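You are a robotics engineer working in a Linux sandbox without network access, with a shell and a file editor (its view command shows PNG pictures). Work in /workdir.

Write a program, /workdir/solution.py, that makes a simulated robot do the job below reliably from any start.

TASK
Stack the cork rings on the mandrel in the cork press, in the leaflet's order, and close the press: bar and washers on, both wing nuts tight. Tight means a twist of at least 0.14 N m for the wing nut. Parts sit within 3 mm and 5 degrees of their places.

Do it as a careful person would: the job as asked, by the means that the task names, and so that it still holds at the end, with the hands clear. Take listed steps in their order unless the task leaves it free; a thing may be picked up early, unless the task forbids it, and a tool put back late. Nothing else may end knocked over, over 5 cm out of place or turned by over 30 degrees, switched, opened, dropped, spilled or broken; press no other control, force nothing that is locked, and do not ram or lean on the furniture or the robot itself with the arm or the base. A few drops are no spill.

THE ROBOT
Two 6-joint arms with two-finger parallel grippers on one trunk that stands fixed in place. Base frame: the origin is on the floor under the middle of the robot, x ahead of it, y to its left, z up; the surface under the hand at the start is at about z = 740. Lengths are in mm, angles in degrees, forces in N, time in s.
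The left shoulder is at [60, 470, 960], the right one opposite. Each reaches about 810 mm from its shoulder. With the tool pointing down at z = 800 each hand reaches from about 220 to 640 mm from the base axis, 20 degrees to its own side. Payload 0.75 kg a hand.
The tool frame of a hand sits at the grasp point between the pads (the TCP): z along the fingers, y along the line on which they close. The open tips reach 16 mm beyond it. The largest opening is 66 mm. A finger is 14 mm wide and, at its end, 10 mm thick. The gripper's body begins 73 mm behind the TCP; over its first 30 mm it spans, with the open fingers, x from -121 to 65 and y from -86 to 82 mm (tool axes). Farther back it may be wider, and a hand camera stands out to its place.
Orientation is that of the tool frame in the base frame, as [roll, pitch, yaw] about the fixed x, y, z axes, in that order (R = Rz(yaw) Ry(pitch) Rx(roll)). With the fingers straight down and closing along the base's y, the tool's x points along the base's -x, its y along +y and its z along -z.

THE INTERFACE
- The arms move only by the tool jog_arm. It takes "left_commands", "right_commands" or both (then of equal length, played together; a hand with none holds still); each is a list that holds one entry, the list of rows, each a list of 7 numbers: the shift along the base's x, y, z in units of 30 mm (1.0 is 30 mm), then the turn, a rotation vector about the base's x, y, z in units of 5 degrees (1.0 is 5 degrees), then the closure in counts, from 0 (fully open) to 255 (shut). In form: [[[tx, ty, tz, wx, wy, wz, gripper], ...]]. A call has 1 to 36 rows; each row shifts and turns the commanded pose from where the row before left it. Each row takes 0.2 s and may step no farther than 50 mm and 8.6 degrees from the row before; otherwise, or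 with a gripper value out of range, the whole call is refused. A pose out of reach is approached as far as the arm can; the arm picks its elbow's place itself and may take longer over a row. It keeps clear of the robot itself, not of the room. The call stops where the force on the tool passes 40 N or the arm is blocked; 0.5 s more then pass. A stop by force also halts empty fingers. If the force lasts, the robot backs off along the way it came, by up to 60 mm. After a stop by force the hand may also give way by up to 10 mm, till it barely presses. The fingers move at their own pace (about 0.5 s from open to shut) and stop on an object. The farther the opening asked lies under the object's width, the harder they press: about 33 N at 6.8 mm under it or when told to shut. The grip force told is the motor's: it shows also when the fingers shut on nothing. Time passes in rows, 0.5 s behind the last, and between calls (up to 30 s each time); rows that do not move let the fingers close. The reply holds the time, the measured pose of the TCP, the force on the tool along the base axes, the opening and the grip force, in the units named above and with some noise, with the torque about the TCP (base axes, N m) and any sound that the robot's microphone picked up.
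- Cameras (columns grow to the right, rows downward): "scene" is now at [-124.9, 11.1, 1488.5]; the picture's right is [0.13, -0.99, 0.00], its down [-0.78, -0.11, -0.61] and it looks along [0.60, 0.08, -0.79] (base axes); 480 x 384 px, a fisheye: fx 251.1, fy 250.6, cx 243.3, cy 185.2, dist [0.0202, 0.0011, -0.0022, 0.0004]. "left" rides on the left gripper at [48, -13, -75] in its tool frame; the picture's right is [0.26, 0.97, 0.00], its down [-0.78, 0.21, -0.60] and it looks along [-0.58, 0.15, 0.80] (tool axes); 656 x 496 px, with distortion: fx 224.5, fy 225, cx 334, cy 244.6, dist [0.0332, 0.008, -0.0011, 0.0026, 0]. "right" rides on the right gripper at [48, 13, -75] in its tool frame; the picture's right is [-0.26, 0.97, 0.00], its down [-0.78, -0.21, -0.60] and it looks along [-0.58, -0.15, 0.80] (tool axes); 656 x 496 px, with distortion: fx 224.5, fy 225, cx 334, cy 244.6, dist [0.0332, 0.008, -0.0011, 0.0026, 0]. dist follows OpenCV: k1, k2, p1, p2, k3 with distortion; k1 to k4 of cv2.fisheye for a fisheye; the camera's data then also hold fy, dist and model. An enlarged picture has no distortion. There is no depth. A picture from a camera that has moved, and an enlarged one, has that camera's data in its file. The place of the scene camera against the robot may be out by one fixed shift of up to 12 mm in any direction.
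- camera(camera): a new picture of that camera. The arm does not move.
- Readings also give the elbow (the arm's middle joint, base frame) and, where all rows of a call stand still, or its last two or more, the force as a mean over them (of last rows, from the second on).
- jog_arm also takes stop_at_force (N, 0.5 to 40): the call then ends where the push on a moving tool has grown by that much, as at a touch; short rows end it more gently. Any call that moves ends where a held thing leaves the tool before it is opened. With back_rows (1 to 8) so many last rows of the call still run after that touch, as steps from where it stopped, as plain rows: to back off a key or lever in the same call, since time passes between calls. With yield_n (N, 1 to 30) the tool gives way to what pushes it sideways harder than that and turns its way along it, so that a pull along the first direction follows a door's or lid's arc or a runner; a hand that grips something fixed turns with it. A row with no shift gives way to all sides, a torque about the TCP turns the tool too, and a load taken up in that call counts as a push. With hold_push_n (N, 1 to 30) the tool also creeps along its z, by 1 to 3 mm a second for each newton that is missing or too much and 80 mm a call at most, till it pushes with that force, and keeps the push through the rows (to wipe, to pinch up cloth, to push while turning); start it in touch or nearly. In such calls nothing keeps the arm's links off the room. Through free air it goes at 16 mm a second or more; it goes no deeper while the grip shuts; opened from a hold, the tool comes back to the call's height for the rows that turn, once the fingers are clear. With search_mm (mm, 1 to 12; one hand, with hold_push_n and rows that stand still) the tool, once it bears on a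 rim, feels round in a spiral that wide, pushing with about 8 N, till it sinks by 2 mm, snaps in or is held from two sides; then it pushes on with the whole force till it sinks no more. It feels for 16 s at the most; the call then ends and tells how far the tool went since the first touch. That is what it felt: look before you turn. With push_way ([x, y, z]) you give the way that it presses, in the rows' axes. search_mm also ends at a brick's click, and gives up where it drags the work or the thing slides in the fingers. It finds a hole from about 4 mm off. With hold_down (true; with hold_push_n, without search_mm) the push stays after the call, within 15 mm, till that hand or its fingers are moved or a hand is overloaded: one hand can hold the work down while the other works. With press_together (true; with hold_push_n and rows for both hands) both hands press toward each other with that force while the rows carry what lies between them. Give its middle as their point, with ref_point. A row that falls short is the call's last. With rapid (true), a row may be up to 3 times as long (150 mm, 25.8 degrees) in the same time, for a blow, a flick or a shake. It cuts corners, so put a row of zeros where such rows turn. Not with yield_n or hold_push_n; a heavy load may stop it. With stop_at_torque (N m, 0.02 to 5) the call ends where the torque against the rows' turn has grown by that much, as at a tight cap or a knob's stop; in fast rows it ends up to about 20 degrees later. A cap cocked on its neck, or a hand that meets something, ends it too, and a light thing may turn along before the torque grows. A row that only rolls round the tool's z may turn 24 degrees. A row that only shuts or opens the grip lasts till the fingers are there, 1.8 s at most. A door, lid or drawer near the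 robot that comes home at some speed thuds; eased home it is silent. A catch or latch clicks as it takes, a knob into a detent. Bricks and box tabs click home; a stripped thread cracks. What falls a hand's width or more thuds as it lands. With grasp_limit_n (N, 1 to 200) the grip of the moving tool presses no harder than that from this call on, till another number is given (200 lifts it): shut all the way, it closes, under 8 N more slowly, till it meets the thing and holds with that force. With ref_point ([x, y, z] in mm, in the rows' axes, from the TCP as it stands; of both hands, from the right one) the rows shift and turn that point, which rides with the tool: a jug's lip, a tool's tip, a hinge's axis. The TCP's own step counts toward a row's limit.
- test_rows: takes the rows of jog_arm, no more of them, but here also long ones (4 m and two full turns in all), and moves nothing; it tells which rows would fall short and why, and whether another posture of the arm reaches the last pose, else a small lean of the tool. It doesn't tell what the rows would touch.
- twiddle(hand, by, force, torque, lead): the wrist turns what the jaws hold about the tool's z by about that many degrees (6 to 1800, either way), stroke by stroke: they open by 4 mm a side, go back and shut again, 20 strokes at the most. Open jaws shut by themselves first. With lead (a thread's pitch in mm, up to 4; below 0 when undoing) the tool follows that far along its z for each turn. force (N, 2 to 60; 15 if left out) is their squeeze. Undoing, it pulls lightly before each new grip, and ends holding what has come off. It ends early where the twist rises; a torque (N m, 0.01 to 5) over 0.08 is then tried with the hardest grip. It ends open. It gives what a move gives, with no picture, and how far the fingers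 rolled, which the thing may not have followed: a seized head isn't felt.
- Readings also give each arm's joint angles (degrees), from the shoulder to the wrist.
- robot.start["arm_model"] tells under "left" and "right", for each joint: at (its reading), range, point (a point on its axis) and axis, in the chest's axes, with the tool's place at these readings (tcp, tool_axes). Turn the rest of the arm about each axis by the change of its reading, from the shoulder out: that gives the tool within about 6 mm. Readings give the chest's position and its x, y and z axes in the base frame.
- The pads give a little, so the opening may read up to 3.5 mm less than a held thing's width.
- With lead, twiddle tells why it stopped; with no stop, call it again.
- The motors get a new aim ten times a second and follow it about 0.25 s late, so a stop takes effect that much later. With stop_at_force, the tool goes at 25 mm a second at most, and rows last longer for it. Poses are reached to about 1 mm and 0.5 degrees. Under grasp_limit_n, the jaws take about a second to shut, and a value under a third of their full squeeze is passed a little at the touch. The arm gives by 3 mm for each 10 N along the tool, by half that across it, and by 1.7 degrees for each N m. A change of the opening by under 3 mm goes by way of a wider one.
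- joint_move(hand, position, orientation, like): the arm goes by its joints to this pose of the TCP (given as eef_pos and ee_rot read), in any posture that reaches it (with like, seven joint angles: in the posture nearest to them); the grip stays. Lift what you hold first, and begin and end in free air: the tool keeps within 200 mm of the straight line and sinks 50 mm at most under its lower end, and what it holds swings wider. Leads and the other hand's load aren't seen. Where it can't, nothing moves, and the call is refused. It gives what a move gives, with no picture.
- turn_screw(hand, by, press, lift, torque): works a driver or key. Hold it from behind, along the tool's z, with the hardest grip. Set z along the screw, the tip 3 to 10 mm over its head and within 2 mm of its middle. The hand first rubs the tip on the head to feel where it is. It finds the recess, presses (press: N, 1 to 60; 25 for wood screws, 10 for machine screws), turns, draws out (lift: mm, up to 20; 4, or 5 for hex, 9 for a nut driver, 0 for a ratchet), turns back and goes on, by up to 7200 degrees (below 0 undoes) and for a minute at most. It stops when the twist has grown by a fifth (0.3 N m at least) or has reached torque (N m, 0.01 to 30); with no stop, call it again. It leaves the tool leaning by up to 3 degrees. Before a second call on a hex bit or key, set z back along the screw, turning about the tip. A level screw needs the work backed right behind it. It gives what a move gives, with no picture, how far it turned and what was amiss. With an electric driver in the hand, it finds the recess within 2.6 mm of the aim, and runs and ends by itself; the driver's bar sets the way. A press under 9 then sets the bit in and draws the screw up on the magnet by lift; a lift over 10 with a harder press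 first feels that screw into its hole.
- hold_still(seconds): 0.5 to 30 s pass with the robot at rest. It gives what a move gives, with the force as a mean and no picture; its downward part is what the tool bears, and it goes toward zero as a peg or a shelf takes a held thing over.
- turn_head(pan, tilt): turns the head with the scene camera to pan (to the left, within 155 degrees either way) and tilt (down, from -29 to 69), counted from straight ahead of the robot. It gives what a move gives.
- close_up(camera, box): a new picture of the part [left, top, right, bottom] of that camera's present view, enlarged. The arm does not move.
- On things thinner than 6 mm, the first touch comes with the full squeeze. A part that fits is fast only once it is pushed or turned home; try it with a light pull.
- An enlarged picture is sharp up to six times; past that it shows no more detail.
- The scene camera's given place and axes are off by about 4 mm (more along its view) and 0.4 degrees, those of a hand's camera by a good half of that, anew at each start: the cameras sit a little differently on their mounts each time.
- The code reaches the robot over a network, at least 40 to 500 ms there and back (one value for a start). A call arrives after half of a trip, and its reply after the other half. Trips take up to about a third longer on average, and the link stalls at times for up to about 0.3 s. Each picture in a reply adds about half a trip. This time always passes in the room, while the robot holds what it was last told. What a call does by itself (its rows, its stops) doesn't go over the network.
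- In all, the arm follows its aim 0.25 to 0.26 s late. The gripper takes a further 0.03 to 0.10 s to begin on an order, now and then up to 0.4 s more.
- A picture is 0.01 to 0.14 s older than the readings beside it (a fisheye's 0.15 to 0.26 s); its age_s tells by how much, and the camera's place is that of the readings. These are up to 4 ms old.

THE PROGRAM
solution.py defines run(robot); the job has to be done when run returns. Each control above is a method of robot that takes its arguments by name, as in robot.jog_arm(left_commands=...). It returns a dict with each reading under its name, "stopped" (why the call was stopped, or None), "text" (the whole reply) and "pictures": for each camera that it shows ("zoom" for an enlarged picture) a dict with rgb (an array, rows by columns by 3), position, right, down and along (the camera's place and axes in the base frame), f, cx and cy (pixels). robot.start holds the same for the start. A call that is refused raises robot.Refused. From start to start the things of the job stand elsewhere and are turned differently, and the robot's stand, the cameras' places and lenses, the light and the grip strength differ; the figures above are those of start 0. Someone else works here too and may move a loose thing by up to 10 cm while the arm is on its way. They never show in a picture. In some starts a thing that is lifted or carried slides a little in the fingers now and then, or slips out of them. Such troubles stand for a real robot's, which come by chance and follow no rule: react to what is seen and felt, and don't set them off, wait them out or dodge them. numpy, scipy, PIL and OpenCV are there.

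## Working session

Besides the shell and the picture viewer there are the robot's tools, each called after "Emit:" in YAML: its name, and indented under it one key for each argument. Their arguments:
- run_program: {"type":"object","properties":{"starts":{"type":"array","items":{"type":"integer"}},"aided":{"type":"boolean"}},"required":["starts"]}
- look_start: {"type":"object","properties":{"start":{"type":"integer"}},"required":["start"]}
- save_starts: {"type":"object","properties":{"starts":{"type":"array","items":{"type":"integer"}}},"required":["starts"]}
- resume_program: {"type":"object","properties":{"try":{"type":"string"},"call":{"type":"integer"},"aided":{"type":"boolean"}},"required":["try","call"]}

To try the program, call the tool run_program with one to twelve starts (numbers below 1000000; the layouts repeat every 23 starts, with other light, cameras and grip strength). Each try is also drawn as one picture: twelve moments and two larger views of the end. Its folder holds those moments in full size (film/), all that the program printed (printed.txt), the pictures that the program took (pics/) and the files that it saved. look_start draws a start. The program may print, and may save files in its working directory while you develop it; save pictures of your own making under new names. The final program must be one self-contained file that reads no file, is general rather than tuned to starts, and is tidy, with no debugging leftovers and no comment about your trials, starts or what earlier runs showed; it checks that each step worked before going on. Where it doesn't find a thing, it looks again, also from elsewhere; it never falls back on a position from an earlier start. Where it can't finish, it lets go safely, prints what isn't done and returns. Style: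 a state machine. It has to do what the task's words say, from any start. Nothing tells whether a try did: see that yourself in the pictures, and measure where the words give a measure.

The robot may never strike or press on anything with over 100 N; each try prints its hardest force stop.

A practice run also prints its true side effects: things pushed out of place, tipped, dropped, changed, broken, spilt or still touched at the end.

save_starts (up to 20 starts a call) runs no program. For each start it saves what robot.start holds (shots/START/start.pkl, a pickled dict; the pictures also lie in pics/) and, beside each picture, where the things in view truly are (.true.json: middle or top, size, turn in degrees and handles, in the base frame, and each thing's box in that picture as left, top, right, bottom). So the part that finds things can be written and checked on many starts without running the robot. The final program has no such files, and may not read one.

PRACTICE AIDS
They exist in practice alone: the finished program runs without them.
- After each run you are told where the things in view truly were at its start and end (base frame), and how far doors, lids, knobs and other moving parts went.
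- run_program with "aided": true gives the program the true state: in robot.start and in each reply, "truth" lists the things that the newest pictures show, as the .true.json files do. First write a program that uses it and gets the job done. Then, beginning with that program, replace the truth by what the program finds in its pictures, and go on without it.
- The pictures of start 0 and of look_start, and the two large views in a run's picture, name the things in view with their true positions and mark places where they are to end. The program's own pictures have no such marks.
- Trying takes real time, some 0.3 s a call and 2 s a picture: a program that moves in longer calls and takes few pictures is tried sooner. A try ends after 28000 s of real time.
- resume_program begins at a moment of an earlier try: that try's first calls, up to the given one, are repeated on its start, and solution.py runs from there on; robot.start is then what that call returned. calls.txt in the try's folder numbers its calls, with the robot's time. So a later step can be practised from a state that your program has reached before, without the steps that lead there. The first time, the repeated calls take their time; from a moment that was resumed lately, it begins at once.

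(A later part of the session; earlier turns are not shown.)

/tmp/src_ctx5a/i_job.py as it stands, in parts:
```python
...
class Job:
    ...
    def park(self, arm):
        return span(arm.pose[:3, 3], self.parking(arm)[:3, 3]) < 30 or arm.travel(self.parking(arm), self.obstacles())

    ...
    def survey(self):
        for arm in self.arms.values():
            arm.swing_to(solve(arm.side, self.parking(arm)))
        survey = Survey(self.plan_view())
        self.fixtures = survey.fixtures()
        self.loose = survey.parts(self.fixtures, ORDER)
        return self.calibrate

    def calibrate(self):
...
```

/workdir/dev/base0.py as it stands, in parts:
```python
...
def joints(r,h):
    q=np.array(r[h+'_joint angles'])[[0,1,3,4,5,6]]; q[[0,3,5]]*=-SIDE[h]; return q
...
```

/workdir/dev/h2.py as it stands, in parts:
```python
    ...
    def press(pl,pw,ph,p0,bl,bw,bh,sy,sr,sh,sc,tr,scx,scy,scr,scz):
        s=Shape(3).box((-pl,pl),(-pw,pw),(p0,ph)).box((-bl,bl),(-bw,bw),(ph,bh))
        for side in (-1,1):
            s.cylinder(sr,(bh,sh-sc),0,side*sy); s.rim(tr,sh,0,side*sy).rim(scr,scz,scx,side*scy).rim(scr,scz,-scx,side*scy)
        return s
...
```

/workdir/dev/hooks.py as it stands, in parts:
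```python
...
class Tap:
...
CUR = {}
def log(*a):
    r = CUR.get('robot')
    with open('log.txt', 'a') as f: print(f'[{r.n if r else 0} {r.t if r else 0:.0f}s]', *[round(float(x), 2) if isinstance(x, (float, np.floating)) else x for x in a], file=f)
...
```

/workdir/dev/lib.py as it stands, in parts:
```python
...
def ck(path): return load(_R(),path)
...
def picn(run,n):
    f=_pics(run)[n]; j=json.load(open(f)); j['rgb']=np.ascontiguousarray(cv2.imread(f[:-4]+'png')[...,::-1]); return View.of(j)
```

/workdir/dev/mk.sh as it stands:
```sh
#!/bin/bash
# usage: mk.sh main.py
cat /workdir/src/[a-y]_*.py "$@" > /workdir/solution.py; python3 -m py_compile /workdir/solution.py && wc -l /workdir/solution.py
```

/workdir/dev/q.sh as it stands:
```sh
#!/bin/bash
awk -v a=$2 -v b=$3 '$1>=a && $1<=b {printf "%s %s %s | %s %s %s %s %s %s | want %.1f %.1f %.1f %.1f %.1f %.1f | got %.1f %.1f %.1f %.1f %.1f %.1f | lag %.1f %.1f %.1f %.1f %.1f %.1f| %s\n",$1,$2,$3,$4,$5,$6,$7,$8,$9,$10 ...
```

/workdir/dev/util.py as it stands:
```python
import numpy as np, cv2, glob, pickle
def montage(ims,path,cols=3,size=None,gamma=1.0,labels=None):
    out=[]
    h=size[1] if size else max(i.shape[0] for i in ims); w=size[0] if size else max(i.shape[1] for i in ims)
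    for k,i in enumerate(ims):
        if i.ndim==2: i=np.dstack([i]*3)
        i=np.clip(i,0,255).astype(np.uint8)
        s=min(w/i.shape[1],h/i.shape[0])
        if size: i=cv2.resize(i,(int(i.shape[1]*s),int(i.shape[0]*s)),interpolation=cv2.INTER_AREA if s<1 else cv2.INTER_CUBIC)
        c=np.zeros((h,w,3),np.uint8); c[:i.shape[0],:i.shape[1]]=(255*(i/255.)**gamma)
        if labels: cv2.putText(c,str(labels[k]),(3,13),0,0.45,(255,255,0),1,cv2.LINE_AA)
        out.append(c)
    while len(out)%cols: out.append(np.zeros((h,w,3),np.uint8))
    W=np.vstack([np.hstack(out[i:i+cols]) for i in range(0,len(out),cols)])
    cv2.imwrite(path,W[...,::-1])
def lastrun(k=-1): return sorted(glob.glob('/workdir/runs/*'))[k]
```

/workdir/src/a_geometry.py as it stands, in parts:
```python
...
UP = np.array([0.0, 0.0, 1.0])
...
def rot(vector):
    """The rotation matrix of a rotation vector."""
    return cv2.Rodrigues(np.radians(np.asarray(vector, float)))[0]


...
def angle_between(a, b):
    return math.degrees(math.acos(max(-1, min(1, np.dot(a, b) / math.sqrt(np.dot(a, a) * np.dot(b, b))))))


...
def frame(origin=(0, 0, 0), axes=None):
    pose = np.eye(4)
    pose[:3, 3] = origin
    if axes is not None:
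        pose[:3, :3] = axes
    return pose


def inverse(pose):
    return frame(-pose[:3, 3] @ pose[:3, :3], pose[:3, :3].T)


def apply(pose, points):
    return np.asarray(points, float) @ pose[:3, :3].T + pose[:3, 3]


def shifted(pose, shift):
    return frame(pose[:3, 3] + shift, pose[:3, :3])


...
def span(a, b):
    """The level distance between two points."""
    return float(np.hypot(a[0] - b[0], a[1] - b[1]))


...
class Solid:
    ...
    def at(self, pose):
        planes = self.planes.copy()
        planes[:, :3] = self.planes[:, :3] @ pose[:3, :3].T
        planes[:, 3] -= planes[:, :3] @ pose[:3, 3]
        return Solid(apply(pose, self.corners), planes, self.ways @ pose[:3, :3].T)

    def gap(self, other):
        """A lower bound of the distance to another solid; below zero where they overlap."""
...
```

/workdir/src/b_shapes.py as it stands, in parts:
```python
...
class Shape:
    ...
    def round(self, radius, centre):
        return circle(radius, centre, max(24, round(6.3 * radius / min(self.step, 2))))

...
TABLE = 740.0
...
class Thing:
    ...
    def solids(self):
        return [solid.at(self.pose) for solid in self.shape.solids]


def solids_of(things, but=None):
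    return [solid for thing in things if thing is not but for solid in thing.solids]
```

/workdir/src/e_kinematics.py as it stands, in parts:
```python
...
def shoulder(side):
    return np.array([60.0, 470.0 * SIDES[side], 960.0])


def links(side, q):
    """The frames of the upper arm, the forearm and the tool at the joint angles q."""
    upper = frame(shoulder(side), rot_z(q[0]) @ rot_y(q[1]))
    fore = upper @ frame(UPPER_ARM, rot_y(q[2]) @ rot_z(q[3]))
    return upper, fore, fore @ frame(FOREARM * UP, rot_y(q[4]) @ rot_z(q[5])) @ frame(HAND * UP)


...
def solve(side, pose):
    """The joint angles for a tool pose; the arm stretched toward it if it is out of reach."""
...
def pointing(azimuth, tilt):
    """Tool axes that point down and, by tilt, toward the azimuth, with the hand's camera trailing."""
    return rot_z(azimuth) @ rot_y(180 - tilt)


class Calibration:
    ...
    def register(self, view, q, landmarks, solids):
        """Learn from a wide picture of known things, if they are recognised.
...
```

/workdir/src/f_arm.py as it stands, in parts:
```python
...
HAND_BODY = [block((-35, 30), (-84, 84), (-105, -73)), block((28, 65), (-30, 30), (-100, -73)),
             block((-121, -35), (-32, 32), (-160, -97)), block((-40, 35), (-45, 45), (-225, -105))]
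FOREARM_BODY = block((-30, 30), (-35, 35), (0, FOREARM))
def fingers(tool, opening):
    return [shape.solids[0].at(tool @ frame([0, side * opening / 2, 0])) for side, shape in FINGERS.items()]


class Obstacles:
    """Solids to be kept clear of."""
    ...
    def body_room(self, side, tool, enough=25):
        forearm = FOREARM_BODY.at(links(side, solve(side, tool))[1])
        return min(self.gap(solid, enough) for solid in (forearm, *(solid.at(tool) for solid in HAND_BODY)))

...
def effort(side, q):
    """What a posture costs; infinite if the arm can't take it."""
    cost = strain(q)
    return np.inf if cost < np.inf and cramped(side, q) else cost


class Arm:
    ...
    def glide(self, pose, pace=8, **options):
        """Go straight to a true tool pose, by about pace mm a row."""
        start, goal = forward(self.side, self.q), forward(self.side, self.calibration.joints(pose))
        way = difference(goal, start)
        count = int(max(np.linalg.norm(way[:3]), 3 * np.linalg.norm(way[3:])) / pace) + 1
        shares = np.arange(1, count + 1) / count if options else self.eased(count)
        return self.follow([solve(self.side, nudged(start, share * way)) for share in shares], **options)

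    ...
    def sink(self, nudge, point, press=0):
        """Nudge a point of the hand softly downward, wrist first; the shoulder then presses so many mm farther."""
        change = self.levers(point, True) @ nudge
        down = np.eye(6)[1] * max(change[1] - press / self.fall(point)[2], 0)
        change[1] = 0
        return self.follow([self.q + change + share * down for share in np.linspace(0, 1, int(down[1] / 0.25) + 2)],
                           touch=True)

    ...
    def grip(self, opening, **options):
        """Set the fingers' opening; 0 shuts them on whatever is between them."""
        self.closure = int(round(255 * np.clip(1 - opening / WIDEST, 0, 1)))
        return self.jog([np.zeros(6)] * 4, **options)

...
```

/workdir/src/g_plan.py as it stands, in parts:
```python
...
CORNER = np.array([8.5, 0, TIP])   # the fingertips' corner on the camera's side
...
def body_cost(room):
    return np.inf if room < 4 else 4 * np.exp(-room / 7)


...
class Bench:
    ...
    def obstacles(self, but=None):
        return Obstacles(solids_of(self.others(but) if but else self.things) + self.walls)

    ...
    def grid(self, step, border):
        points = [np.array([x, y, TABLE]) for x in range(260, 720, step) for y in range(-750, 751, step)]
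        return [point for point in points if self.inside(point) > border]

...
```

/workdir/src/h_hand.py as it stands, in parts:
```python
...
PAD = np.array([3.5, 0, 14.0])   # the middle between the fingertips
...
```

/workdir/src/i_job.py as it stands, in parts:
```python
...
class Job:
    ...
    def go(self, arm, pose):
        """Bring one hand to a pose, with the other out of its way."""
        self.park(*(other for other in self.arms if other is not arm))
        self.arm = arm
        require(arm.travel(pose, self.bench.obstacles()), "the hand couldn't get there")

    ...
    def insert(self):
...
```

View /workdir/pics/a.jpg

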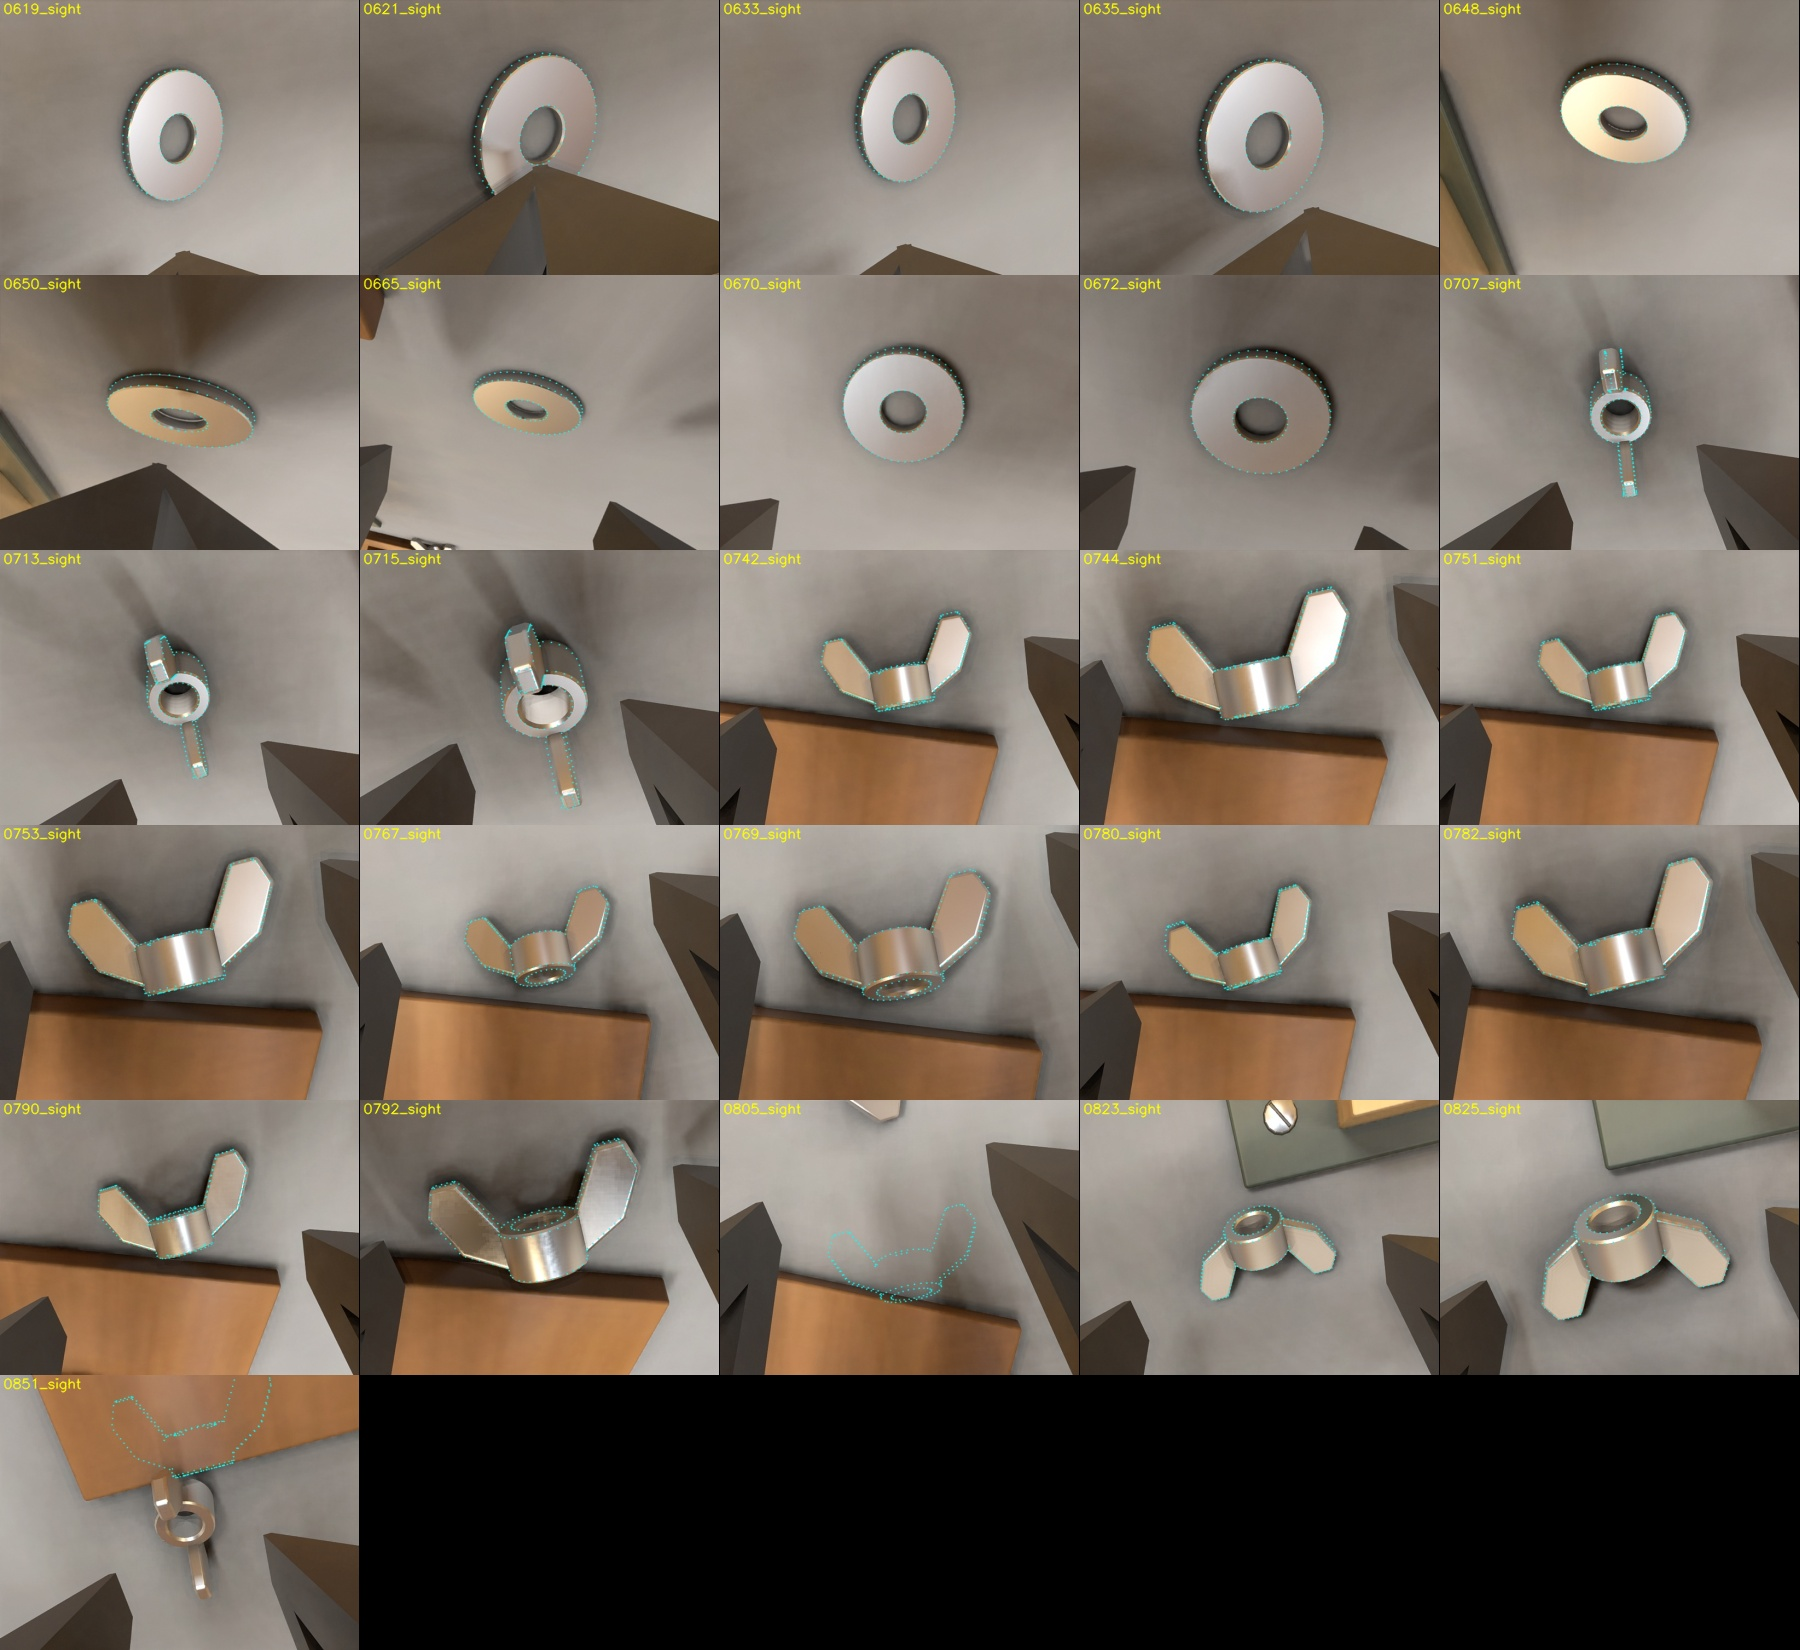

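```bash
cd /workdir; dev/q.sh 031_start42 629 636; dev/q.sh 031_start42 642 649; dev/q.sh 031_start42 655 662; echo; dev/q.sh 031_start39 620 628;  dev/q.sh 031_start39 634 638; dev/q.sh 031_start39 649 663; cat dev/lib.py; ls runs/031_start42/ck | sed -n 14,24p;  ls runs/031_start39/ck | sed -n 14,40p
```

```text
629 -1 0 | 26.8 59.4 52.5 38.9 58.2 -7.2 | want 1.4 4.2 -4.1 -0.2 -0.4 1.4 | got 1.4 3.5 -3.4 -0.1 -0.7 1.1 | lag 0.5 1.5 -3.8 -1.5 1.2 1.6| -0.91
631 -1 0 | 28.2 62.9 49.1 38.8 57.5 -6.1 | want 0.5 1.3 -1.0 -0.1 -0.1 0.6 | got 0.5 1.6 -1.9 -0.1 -0.2 0.8 | lag 0.5 1.2 -2.9 -1.5 1.3 1.4| -0.76
632 -1 0 | 28.7 64.5 47.2 38.7 57.3 -5.3 | want -0.0 0.1 0.0 -0.2 0.8 0.1 | got 0.0 0.0 0.0 -0.2 0.7 0.0 | lag 0.2 1.3 -2.9 -1.5 1.6 1.5| 1.37
633 -1 0 | 28.7 64.5 47.2 38.5 58.0 -5.3 | want -0.0 0.0 0.0 -0.1 0.2 0.1 | got -0.1 0.0 0.0 0.0 0.5 0.3 | lag 0.3 1.3 -2.9 -1.6 1.4 1.4| 2.57
634 -1 0 | 28.6 64.5 47.2 38.5 58.5 -5.0 | want 0.1 0.0 0.0 -0.1 -0.3 -0.1 | got 0.0 0.0 -0.1 0.0 0.0 0.0 | lag 0.5 1.3 -2.8 -1.6 0.8 1.0| 1.17
635 -1 1 | 28.6 64.5 47.1 38.5 58.5 -5.0 | want 0.1 0.6 0.0 0.1 -0.7 -0.3 | got 0.1 0.1 0.0 0.3 -1.2 -0.8 | lag 0.5 1.8 -2.8 -1.6 1.3 1.6| 4.21
636 -1 0 | 28.7 64.6 47.1 38.8 57.3 -5.8 | want -0.0 -2.8 0.7 -0.9 1.7 1.6 | got 0.1 -1.6 0.8 -0.9 1.2 1.6 | lag 0.2 -1.9 -2.2 -1.6 1.6 1.3| -1.6
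642 -1 0 | 26.8 60.5 50.5 38.4 60.0 -6.3 | want 1.6 2.4 -0.4 0.7 -3.2 -0.1 | got 1.5 0.8 0.0 0.9 -3.6 -0.5 | lag 0.4 1.4 -2.5 -1.1 0.8 1.0| 3.42
644 -1 0 | 28.3 61.3 50.5 39.3 56.4 -6.8 | want 0.6 2.4 -1.6 -0.4 0.5 1.1 | got 0.4 2.1 -0.9 -0.3 0.0 0.9 | lag 0.6 1.6 -3.1 -1.5 1.5 1.4| 1.06
645 -1 0 | 28.7 63.4 49.6 39.0 56.4 -5.9 | want 0.2 0.0 0.0 0.1 -0.2 -0.1 | got 0.2 0.3 -0.6 0.1 0.1 0.1 | lag 0.6 1.3 -2.5 -1.2 1.0 1.0| 0.96
646 -1 0 | 28.9 63.7 49.0 39.1 56.5 -5.8 | want -0.0 0.0 0.0 -0.1 0.2 0.0 | got -0.1 -0.1 0.2 0.4 -0.1 -0.1 | lag 0.4 1.4 -2.7 -2.0 1.6 1.4| 6.87
647 -1 0 | 28.8 63.6 49.2 39.5 56.4 -5.9 | want 0.1 0.0 0.0 -0.4 0.2 -0.0 | got 0.1 0.0 0.0 -0.2 0.0 0.0 | lag 0.6 1.4 -2.7 -2.1 1.8 1.1| 7.15
648 -1 1 | 28.9 63.6 49.2 39.3 56.4 -5.9 | want -0.0 0.5 0.0 0.0 -0.2 -0.2 | got 0.0 0.0 0.0 0.0 0.0 -0.5 | lag 0.3 1.9 -2.7 -1.9 1.3 1.4| 6.77
649 -1 0 | 28.9 63.6 49.2 39.3 56.4 -6.4 | want -0.0 -2.8 0.6 -0.9 1.7 1.6 | got 0.0 -1.8 1.3 -1.3 1.8 1.2 | lag 0.3 -1.5 -2.6 -1.8 1.7 1.8| -0.74
655 -1 0 | 27.1 59.6 51.6 38.4 58.7 -6.3 | want 1.6 2.6 -0.2 0.9 -2.5 -0.3 | got 1.5 1.6 0.1 1.2 -2.4 -1.0 | lag 0.5 0.9 -2.5 -1.1 0.6 1.3| -0.95
657 -1 0 | 28.6 61.2 51.7 39.6 56.3 -7.3 | want 0.6 1.4 -0.5 -0.2 -0.5 1.0 | got 0.7 1.2 -0.2 -0.2 -1.2 1.1 | lag 0.3 1.1 -2.8 -1.3 1.3 1.4| 0.24
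658 -1 0 | 29.3 62.4 51.5 39.4 55.1 -6.2 | want -0.1 0.1 0.0 -0.0 0.4 -0.1 | got -0.1 0.1 -0.3 0.0 0.6 -0.2 | lag 0.1 1.1 -2.5 -1.4 1.3 1.2| 0.43
659 -1 0 | 29.2 62.5 51.2 39.4 55.7 -6.4 | want -0.0 0.1 0.0 -0.0 0.1 0.0 | got -0.1 0.0 0.1 0.0 0.0 -0.1 | lag 0.2 1.2 -2.6 -1.4 1.4 1.5| 2.07
660 -1 0 | 29.1 62.5 51.3 39.4 55.7 -6.5 | want 0.1 0.0 0.0 0.0 0.1 0.1 | got 0.0 0.1 -0.1 0.1 0.3 0.3 | lag 0.4 1.1 -2.5 -1.3 1.1 1.3| 0.63
661 -1 1 | 29.1 62.6 51.2 39.5 56.0 -6.2 | want 0.1 0.5 0.0 0.1 -0.7 -0.2 | got 0.0 0.4 -0.5 0.5 -0.6 -0.3 | lag 0.5 1.4 -2.0 -1.5 0.8 1.1| 3.71
662 -1 0 | 29.1 63.0 50.7 40.0 55.4 -6.5 | want -0.0 -2.8 0.6 -1.0 1.7 1.7 | got 0.0 -1.4 0.3 -0.9 1.6 1.8 | lag 0.3 -2.1 -1.5 -1.4 1.2 1.2| -1.19

620 -1 0 | 31.9 55.9 62.7 50.5 48.2 -6.9 | want 1.8 3.1 -2.1 0.8 -1.8 -0.3 | got 1.7 3.2 -2.0 1.0 -1.6 -0.6 | lag 0.2 -0.6 -0.2 0.8 -0.4 -0.5| 0.12
622 -1 0 | 33.6 59.1 60.7 51.5 46.6 -7.5 | want 0.6 0.3 -0.4 -0.2 -0.6 0.7 | got 0.5 0.2 -0.4 -0.3 -0.3 0.7 | lag 0.3 -0.5 -0.2 0.7 -0.7 -0.2| 0.57
623 -1 0 | 34.1 59.3 60.3 51.2 46.3 -6.8 | want 0.1 0.1 0.0 0.1 -0.3 -0.0 | got 0.3 0.0 -0.2 -0.1 -0.7 0.1 | lag 0.1 -0.4 -0.0 1.1 -0.3 -0.6| 2.02
624 -1 0 | 34.4 59.3 60.1 51.1 45.6 -6.7 | want -0.2 0.2 0.0 -0.1 0.6 0.1 | got 0.0 0.1 0.0 0.1 0.3 0.0 | lag -0.3 -0.3 -0.0 0.7 0.3 -0.2| 2.21
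625 -1 0 | 34.4 59.4 60.1 51.2 45.9 -6.7 | want -0.2 0.1 0.0 -0.1 0.3 0.0 | got -0.1 0.0 0.0 -0.3 0.3 0.5 | lag -0.4 -0.2 -0.0 0.9 0.3 -0.7| 3.11
626 -1 1 | 34.3 59.4 60.1 50.9 46.2 -6.2 | want 0.0 0.6 0.0 0.2 -0.6 -0.3 | got 0.0 0.1 -0.1 0.6 -0.5 -0.9 | lag -0.1 0.2 0.1 0.7 -0.0 -0.4| 4.81
627 -1 1 | 34.3 59.5 60.0 51.5 45.7 -7.1 | want 0.0 0.5 0.0 0.0 0.0 0.0 | got -0.1 0.2 0.0 0.4 0.1 -0.3 | lag -0.0 0.5 0.1 0.5 -0.1 -0.4| 7.59
628 -1 0 | 34.2 59.7 60.0 51.9 45.8 -7.4 | want 0.0 -3.0 0.8 -1.6 1.5 2.2 | got 0.0 -1.9 0.8 -1.7 1.7 1.9 | lag -0.2 -3.2 0.6 1.0 0.1 -0.3| -1.59
634 -1 0 | 32.0 55.8 62.9 50.3 48.1 -7.0 | want 2.1 3.2 -2.1 1.0 -2.1 0.0 | got 2.0 2.2 -1.9 1.2 -2.3 -0.2 | lag 0.1 -0.4 -0.3 1.1 -0.2 -0.5| -0.19
636 -1 0 | 34.0 58.0 61.0 51.5 45.8 -7.2 | want 0.6 1.5 -1.0 -0.5 0.1 1.0 | got 0.6 1.4 -1.0 -0.6 0.1 0.9 | lag 0.1 -0.3 -0.3 1.0 0.0 -0.4| 0.43
637 -1 1 | 34.6 59.4 60.0 50.9 45.9 -6.3 | want 0.1 0.6 0.0 0.2 -0.5 -0.3 | got 0.2 0.3 -0.4 0.6 -0.7 -0.5 | lag 0.0 -0.1 0.1 0.8 -0.1 -0.4| 3.88
638 -1 0 | 34.8 59.7 59.6 51.5 45.2 -6.8 | want 0.0 -3.0 0.8 -1.6 1.5 2.3 | got 0.0 -2.1 0.9 -1.3 1.3 2.3 | lag -0.1 -3.1 0.3 0.7 0.2 -0.4| -1.61
649 1 0 | -33.7 62.4 51.7 -60.3 56.8 93.6 | want 0.4 2.3 0.8 -1.7 -1.5 3.6 | got 0.4 1.9 1.7 -2.1 -1.8 4.3 | lag -0.1 0.3 0.3 -0.4 -2.0 0.8| 2.71
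651 1 0 | -33.3 64.3 53.4 -62.4 55.0 97.9 | want -0.0 1.0 -1.3 0.3 0.1 -0.5 | got 0.1 1.0 -1.1 0.2 0.0 -0.4 | lag -0.5 0.3 -0.7 -0.1 -1.6 0.5| 0.12
652 1 0 | -33.2 65.3 52.3 -62.2 55.0 97.5 | want -0.1 -0.1 0.0 -0.0 -0.0 0.0 | got -0.3 0.0 -1.0 0.2 0.0 -0.3 | lag -0.3 -1.7 0.3 -0.6 -1.9 1.1| -1.93
653 1 0 | -33.5 65.3 51.3 -62.0 55.0 97.2 | want 0.2 0.0 0.8 -0.1 0.1 0.2 | got 0.2 0.0 1.4 -0.3 0.0 0.4 | lag -0.1 -1.6 0.5 -0.4 -1.6 0.9| -0.46
654 1 0 | -33.3 65.3 52.7 -62.3 55.0 97.6 | want -0.1 -0.3 0.0 -0.2 -0.4 0.2 | got 0.0 0.0 0.2 0.0 -0.6 -0.1 | lag -0.4 -2.0 0.3 -0.5 -1.6 1.2| -0.86
655 1 0 | -33.3 65.3 52.9 -62.3 54.4 97.5 | want -0.0 0.0 -0.8 0.2 0.7 -0.1 | got 0.0 -0.1 -1.5 0.6 1.1 -0.4 | lag -0.4 -1.7 0.4 -0.8 -1.7 1.3| -2.98
656 1 0 | -33.3 65.2 51.4 -61.7 55.5 97.1 | want -0.0 0.1 0.7 -0.4 -0.4 0.3 | got -0.1 0.0 1.7 -0.9 -0.8 1.0 | lag -0.3 0.0 0.1 -0.5 -1.5 0.8| 1.64
657 1 0 | -33.4 65.2 53.1 -62.6 54.7 98.1 | want 0.1 0.1 -1.0 0.5 0.4 -0.7 | got 0.1 0.0 -1.5 0.6 0.7 -1.1 | lag -0.1 0.1 -0.2 -0.4 -1.5 1.0| -0.03
658 1 0 | -33.3 65.2 51.6 -62.0 55.4 97.0 | want -0.0 0.1 0.5 -0.1 -0.3 0.4 | got 0.0 0.1 0.9 -0.4 -0.3 1.0 | lag -0.4 0.1 0.2 -0.3 -1.7 0.7| 2.15
659 1 1 | -33.3 65.3 52.5 -62.4 55.1 98.0 | want -0.1 0.3 0.0 -0.3 -0.8 0.3 | got -0.1 0.2 0.1 -0.1 -0.8 0.1 | lag -0.4 0.2 0.1 -0.5 -1.7 0.9| 1.71
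660 1 1 | -33.4 65.5 52.6 -62.5 54.3 98.1 | want 0.0 0.5 0.0 0.0 0.0 0.0 | got 0.0 0.2 0.0 -0.2 0.0 -0.2 | lag -0.4 0.5 0.1 -0.1 -1.7 0.9| 3.61
662 1 0 | -33.4 65.7 52.6 -62.7 54.3 97.9 | want 12.2 2.0 -1.9 2.8 9.7 5.7 | got 11.8 1.6 -3.1 2.9 10.1 4.7 | lag 0.3 0.5 0.6 -0.2 -1.9 1.6| 3.67
663 1 0 | -21.6 67.3 49.5 -59.8 64.4 102.6 | want 0.0 -4.5 2.0 1.0 1.4 -2.3 | got 0.3 -3.4 3.1 0.9 0.6 -1.6 | lag -0.0 -2.5 0.3 -0.1 -1.1 0.7| -1.85
import glob, pickle, sys, time, json
for _f in sorted(glob.glob('/workdir/src/[a-y]_*.py')):
    exec(compile(open(_f).read(), _f, 'exec'), globals())
from util import montage, lastrun
np.set_printoptions(precision=2, suppress=True, linewidth=200)
def overlay(view, pts, box=None, k=2, cols=((0,255,255),(255,0,255),(0,255,0),(255,255,0)), gamma=1.0):
    im = view.rgb
    if box is None: box = (0, 0, im.shape[1], im.shape[0])
    box = [int(b) for b in box]
    M = np.float32([[k,0,-box[0]*k+(k-1)/2],[0,k,-box[1]*k+(k-1)/2]])
    im = cv2.warpAffine(im, M, (int((box[2]-box[0])*k), int((box[3]-box[1])*k)), flags=cv2.INTER_CUBIC)
    im = (255*(np.clip(im,0,255)/255.)**gamma).astype(np.uint8)
    for i, P in enumerate(pts):
        for u in (np.asarray(P).reshape(-1,2)-box[:2])*k+(k-1)/2:
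            if np.abs(u).max()<1e4: cv2.circle(im, tuple(np.round(u*8).astype(int)), 6, cols[i%len(cols)], -1, cv2.LINE_AA, 3)
    return im
exec(open('/workdir/dev/hooks.py').read())
class _R: start={}
def ck(path): return load(_R(),path)
def pic(path):
    f=sorted(glob.glob('/workdir/runs/'+path+'*.json'))[-1]; j=json.load(open(f)); j['rgb']=cv2.imread(f[:-4]+'png')[...,::-1]; return View.of(j)
def log(*a): print(*a)
@cache
def _pics(run):
    calls=[int(l.split()[0]) for l in open(f'/workdir/runs/{run}/calls.txt') if l.split()[-1] in ('camera','close_up')]
    F=sorted((f for f in glob.glob(f'/workdir/runs/{run}/pics/*.json') if not os.path.basename(f).startswith('000')),key=lambda f:int(os.path.basename(f).split('_')[0]))
    return dict(zip(calls[::-1],F[::-1])) if len(calls)>len(F) else dict(zip(calls,F))
def picn(run,n):
    f=_pics(run)[n]; j=json.load(open(f)); j['rgb']=np.ascontiguousarray(cv2.imread(f[:-4]+'png')[...,::-1]); return View.of(j)
0411_CHOOSE.pkl
0451_CHOOSE.pkl
0485_CHOOSE.pkl
0521_CHOOSE.pkl
0567_CHOOSE.pkl
0594_CHOOSE.pkl
0622_CHOOSE.pkl
0636_CHOOSE.pkl
0649_CHOOSE.pkl
0662_CHOOSE.pkl
0677_CHOOSE.pkl
0487_CHOOSE.pkl
0520_CHOOSE.pkl
0529_CHOOSE.pkl
0557_CHOOSE.pkl
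0585_CHOOSE.pkl
0613_CHOOSE.pkl
0628_CHOOSE.pkl
0638_CHOOSE.pkl
0665_CHOOSE.pkl
0700_CHOOSE.pkl
0708_CHOOSE.pkl
0736_CHOOSE.pkl
0747_CHOOSE.pkl
0763_CHOOSE.pkl
0775_CHOOSE.pkl
0785_CHOOSE.pkl
0800_CHOOSE.pkl
0818_CHOOSE.pkl
0846_CHOOSE.pkl
0852_CHOOSE.pkl
0865_CHOOSE.pkl
0871_CHOOSE.pkl
0899_CHOOSE.pkl
0899_TIGHTEN.pkl
1039_TIGHTEN.pkl
1212_TIGHTEN.pkl
1364_TIGHTEN.pkl
```

```bash
cd /workdir/dev; export OMP_NUM_THREADS=1 OPENBLAS_NUM_THREADS=1; cat > k1.py <<'E'
from lib import *
for run,c,q in (('031_start42/ck/0636*',0,[28.7,64.6,47.1,38.8,57.3,-5.8]),('031_start42/ck/0649*',0,[28.9,63.6,49.2,39.3,56.4,-6.4]),('031_start42/ck/0662*',0,[29.1,63.0,50.7,40.0,55.4,-6.5]),('031_start39/ck/0628*',0,[34.2,59.7,60.0,51.9,45.8,-7.4]),('031_start39/ck/0638*',0,[34.8,59.7,59.6,51.5,45.2,-6.8]),('031_start39/ck/0665*',0,[-33.4,65.7,52.6,-62.7,54.3,97.9])):
    job=ck(run); arm=job.arm; b=job.bench
    tool=arm.calibration.tool(np.array(q)); ax=tool[:3,:3]
    print(run,arm.side,'tilt',angle_between(ax[:,2],-UP),'zrow',ax[2],'corner',apply(tool,CORNER),'press',b.press.place)
    ob=Obstacles(solids_of(b.fixtures+b.placed))
    names=['rail','cam','dummy','wrist']
    for n,s in list(zip(names,[x.at(tool) for x in HAND_BODY]))+list(zip(['f-','f+'],fingers(tool,0)))+[('fore',FOREARM_BODY.at(links(arm.side,solve(arm.side,tool))[1]))]:
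        g=[(round(float(s.gap(x)),1),t.kind,k) for t in b.fixtures+b.placed for k,x in enumerate(t.solids)]
        print('   ',n,'low',round(s.low[2]-TABLE,1),sorted(g)[:2])
E
python3 k1.py; python3 - <<'E'
import sys; sys.path.insert(0,'/workdir/dev')
from lib import *
ims=[picn('031_start42',n).rgb for n in (627,630,643)]+[picn('031_start39',n).rgb for n in (618,661,741)]
montage(ims,'/workdir/pics/a.jpg',3,(656,496))
E
```

```text
031_start42/ck/0636* right tilt 35.33872329276053 zrow [-0.16  0.56 -0.82] corner [553.24 -75.97 745.83] press [479.48 -88.73 740.  ]
    rail low 28.3 [(13.9, 'red', 0), (14.3, 'burl', 0)]
    cam low 52.7 [(9.5, 'press', 2), (13.0, 'plain', 0)]
    dummy low 87.2 [(75.9, 'press', 1), (79.2, 'parts board', 0)]
    wrist low 75.3 [(19.7, 'bar', 0), (20.3, 'washer', 0)]
    f- low 4.9 [(24.8, 'press', 0), (31.8, 'press', 1)]
    f+ low 5.8 [(24.8, 'press', 0), (26.8, 'press', 1)]
    fore low 141.7 [(24.7, 'bar', 0), (31.6, 'washer', 0)]
031_start42/ck/0649* right tilt 35.31737740512599 zrow [-0.16  0.56 -0.82] corner [548.84 -75.27 745.91] press [479.48 -88.73 740.  ]
    rail low 28.4 [(10.5, 'burl', 0), (10.5, 'red', 0)]
    cam low 53.0 [(7.4, 'press', 2), (10.7, 'plain', 0)]
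    dummy low 87.1 [(72.2, 'press', 1), (79.1, 'parts board', 0)]
    wrist low 75.4 [(16.1, 'bar', 0), (16.9, 'washer', 0)]
    f- low 5.0 [(20.7, 'press', 0), (27.6, 'press', 1)]
    f+ low 5.9 [(20.7, 'press', 0), (22.9, 'press', 1)]
    fore low 142.0 [(23.0, 'bar', 0), (29.9, 'washer', 0)]
031_start42/ck/0662* right tilt 35.61668984334752 zrow [-0.15  0.56 -0.81] corner [546.12 -74.01 745.29] press [479.48 -88.73 740.  ]
    rail low 27.2 [(7.9, 'red', 0), (8.3, 'burl', 0)]
    cam low 52.1 [(5.0, 'press', 2), (9.1, 'plain', 0)]
    dummy low 85.9 [(69.4, 'press', 1), (77.9, 'parts board', 0)]
    wrist low 74.3 [(13.1, 'bar', 0), (14.3, 'washer', 0)]
    f- low 4.4 [(19.1, 'press', 0), (24.5, 'press', 1)]
    f+ low 5.2 [(19.1, 'press', 0), (21.1, 'press', 1)]
    fore low 140.9 [(20.8, 'bar', 0), (27.8, 'washer', 0)]
031_start39/ck/0628* right tilt 40.47775232903888 zrow [-0.17  0.63 -0.76] corner [505.34 -12.56 745.87] press [430.55 -30.   740.  ]
    rail low 17.3 [(7.1, 'press', 1), (13.3, 'press', 0)]
    cam low 45.1 [(10.2, 'press', 2), (15.1, 'press', 1)]
    dummy low 79.3 [(71.3, 'parts board', 0), (75.3, 'press', 0)]
    wrist low 65.2 [(21.2, 'washer', 0), (21.8, 'bar', 0)]
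    f- low 4.9 [(29.1, 'press', 0), (33.0, 'press', 1)]
    f+ low 5.8 [(29.1, 'press', 0), (30.4, 'press', 1)]
    fore low 131.0 [(30.8, 'bar', 0), (38.8, 'washer', 0)]
031_start39/ck/0638* right tilt 40.54237754346318 zrow [-0.18  0.62 -0.76] corner [504.82  -7.1  747.79] press [430.55 -30.   740.  ]
    rail low 19.1 [(14.0, 'red', 0), (14.2, 'burl', 0)]
    cam low 46.4 [(9.7, 'press', 2), (10.4, 'plain', 0)]
    dummy low 81.6 [(73.6, 'parts board', 0), (75.7, 'press', 1)]
    wrist low 66.8 [(18.6, 'washer', 0), (19.0, 'bar', 0)]
    f- low 6.8 [(29.7, 'press', 0), (31.8, 'press', 1)]
    f+ low 7.7 [(29.7, 'press', 0), (30.6, 'press', 1)]
    fore low 132.7 [(27.7, 'bar', 0), (35.5, 'washer', 0)]
031_start39/ck/0665* left tilt 49.95486680678637 zrow [-0.77 -0.   -0.64] corner [501.9   -5.66 740.37] press [430.55 -30.   740.  ]
    rail low 41.0 [(14.6, 'press', 3), (33.2, 'press', 1)]
    cam low 14.3 [(6.3, 'ring board', 0), (25.8, 'ring board', 17)]
    dummy low 106.3 [(25.7, 'bar', 0), (35.9, 'burl', 0)]
    wrist low 57.8 [(46.2, 'press', 3), (48.2, 'bar', 0)]
    f- low 0.4 [(16.3, 'press', 0), (21.1, 'press', 1)]
    f+ low 0.4 [(32.2, 'press', 0), (40.2, 'press', 1)]
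    fore low 105.1 [(70.6, 'bar', 0), (88.1, 'ring board', 18)]Traceback (most recent call last):
  File "<stdin>", line 3, in <module>
  File "/workdir/dev/lib.py", line 29, in picn
    f=_pics(run)[n]; j=json.load(open(f)); j['rgb']=np.ascontiguousarray(cv2.imread(f[:-4]+'png')[...,::-1]); return View.of(j)
      ~~~~~~~~~~^^^
KeyError: 627
```

View /workdir/pics/a.jpg

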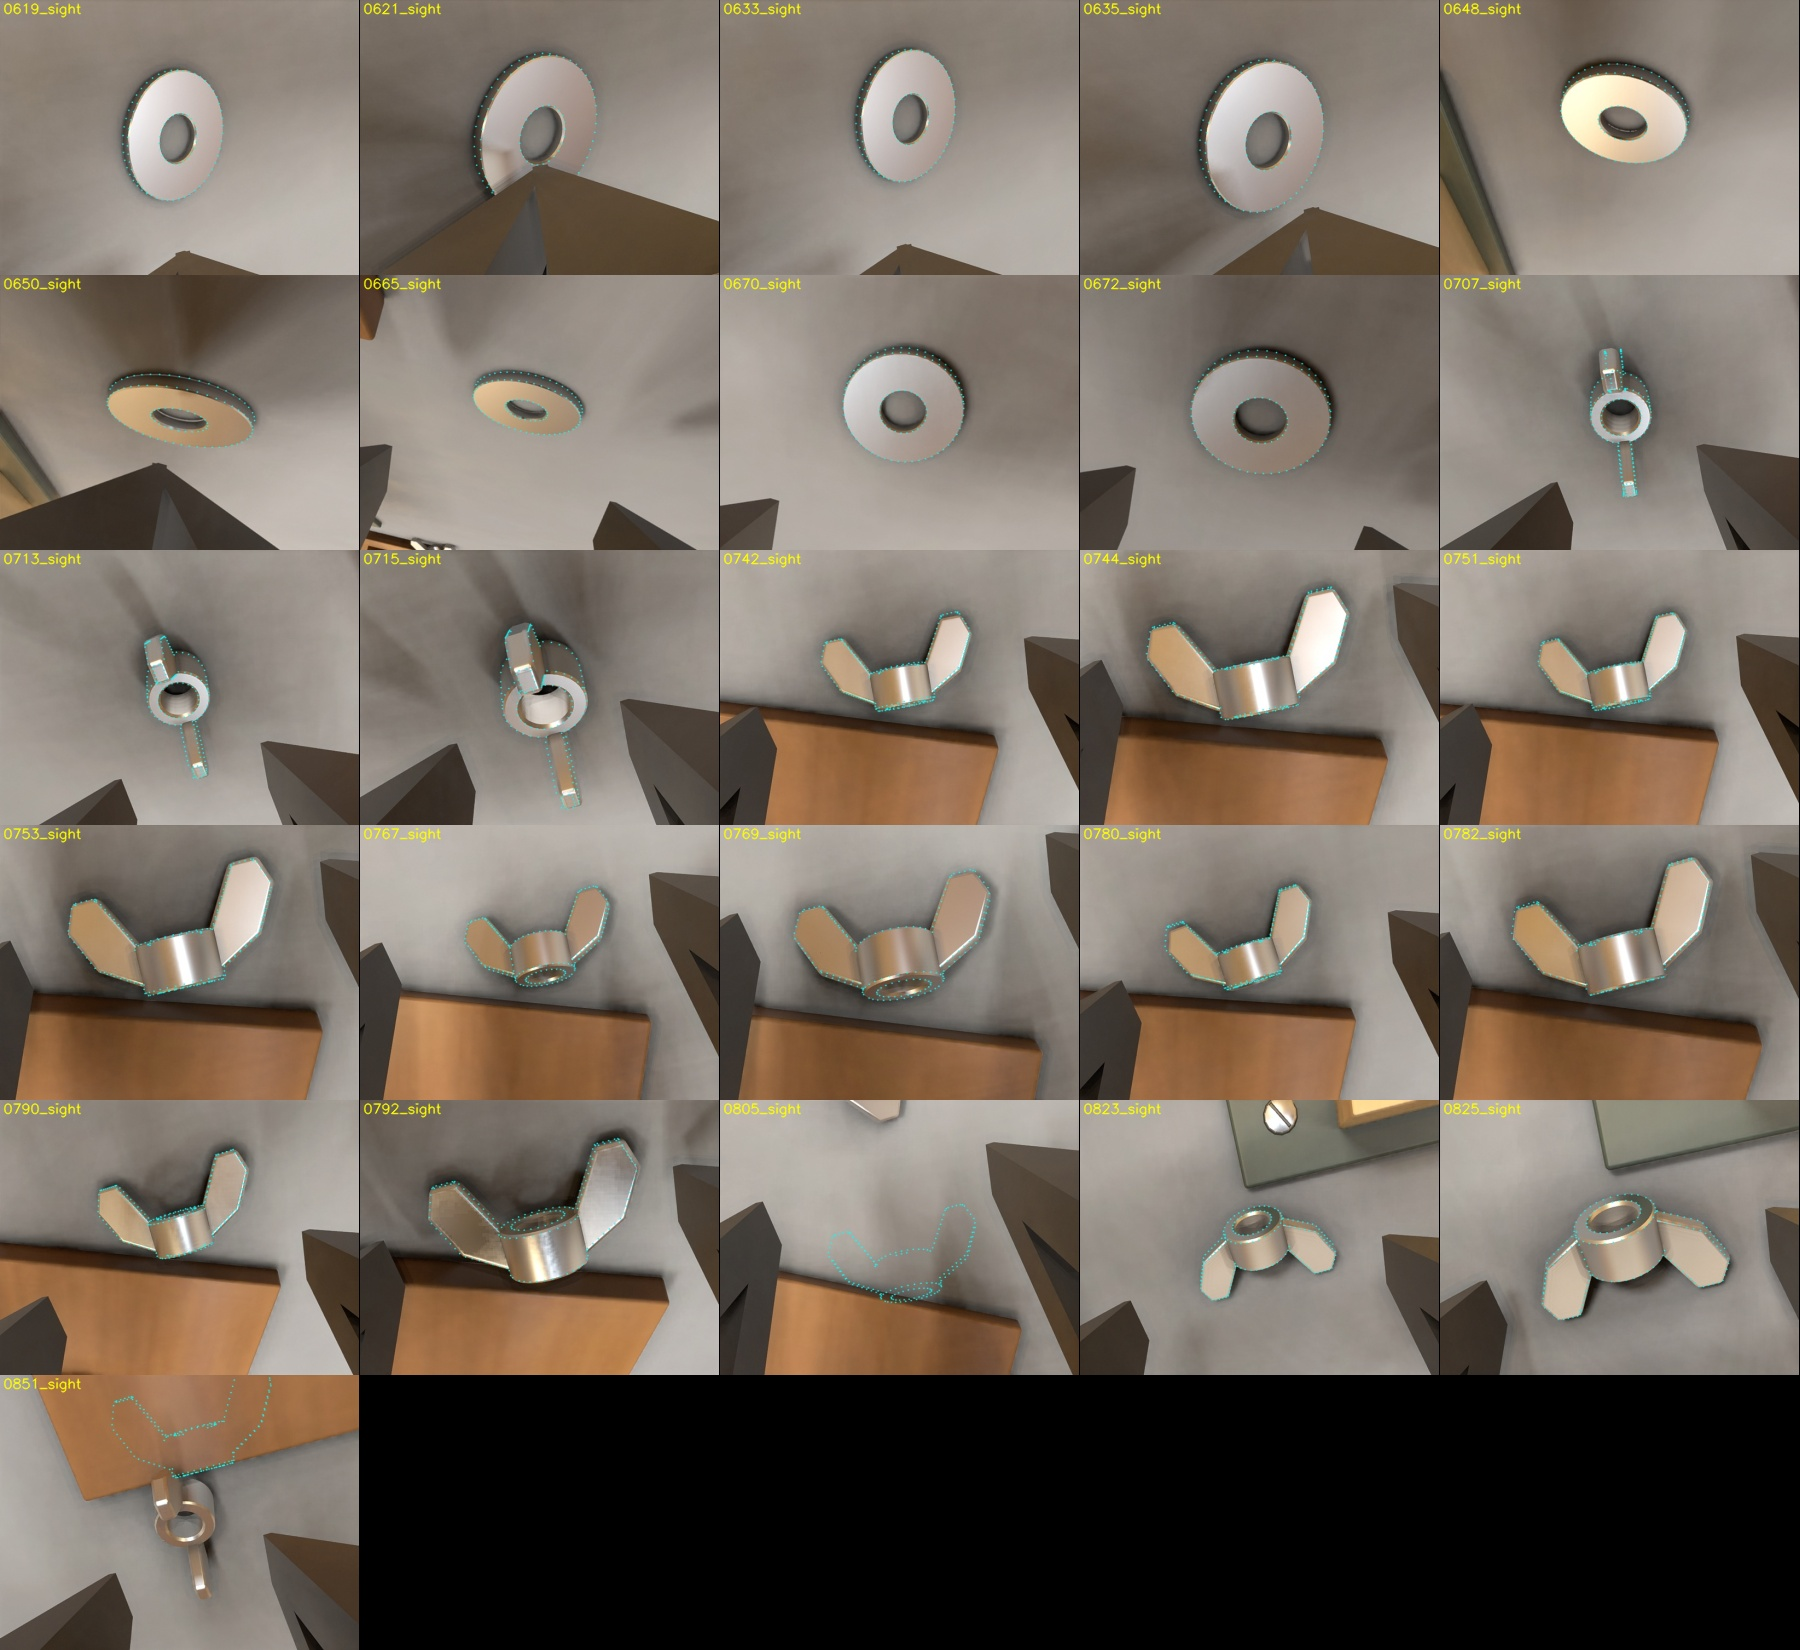

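```bash
cd /workdir; cat > dev/x6.py <<'E'
def run(robot):
    CUR['limit'] = 1500
    robot = CUR['robot'] = Tap(robot); job = Job(robot)
    job.survey(); job.calibrate(); b = job.bench; out = []
    ob = b.obstacles()
    for arm in job.arms[::-1][:1]:
        pts = [p for p in b.grid(20, 60) if 400 < span(p, shoulder(arm.side)) < 540]
        pts.sort(key=lambda p: -min(ob.gap(Thing('plain', frame(p + 8 * UP)).solids[0], 70, floor=False), 70) + abs(p[1]) / 20)
        for tx, ty in [(0,0),(0,20),(0,40),(0,-20),(0,-35),(12,0),(24,0),(36,0),(-12,0),(-24,0),(-36,0),(25,25),(-25,25),(25,-25),(-25,-25),(6,0),(-6,0),(0,8),(0,-8),(0,55),(0,0)]:
            best = None
            for p in pts[:12]:
                for az in range(0, 360, 15):
                    axes = pointing(az, 0) @ rot([tx, -ty, 0])
                    low = min(s.low[2] for s in fingers(frame(axes=axes), 0))
                    tool = frame(p - axes @ PAD * [1, 1, 0] - low * UP, axes)
                    c = effort(arm.side, arm.calibration.joints(tool, 1))
                    if c < 5:
                        c += body_cost(ob.body_room(arm.side, tool) - 8)
                        if best is None or c < best[0]: best = (c, tool)
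                if best and best[0] < 2: break
            if not best or best[0] == np.inf: log('skip', tx, ty); continue
            tool = best[1]
            try:
                arm.grip(0); job.go(arm, shifted(tool, 35 * UP)); job.register()
                arm.glide(shifted(tool, 11 * UP), 5)
                for k in range(10):
                    arm.sink(np.array([0, 0, -2.0, 0, 0, 0]), PAD)
                    if arm.bearing > 7.5 or arm.stopped: break
                before = arm.pose; bearing = arm.bearing
                _, motion, ok = job.register()
                after = inverse(motion) @ arm.pose
                f = lambda t: min(s.low[2] for s in fingers(t, arm.opening)) - TABLE
                log('TOUCH', tx, ty, k, bearing, arm.opening, 'low', f(before), f(arm.pose), f(after), ok, -after[2, :3], after[2, 3] - TABLE)
                out.append((tx, ty, before, after, arm.opening))
                arm.glide(shifted(arm.pose, 35 * UP))
            except Trouble as e: log('TROUBLE', e)
    pickle.dump(out, open('touch.pkl', 'wb'))
    job.park(*job.arms)
E
dev/mk.sh dev/hooks.py dev/x6.py
```

```text
2752 /workdir/solution.py
```

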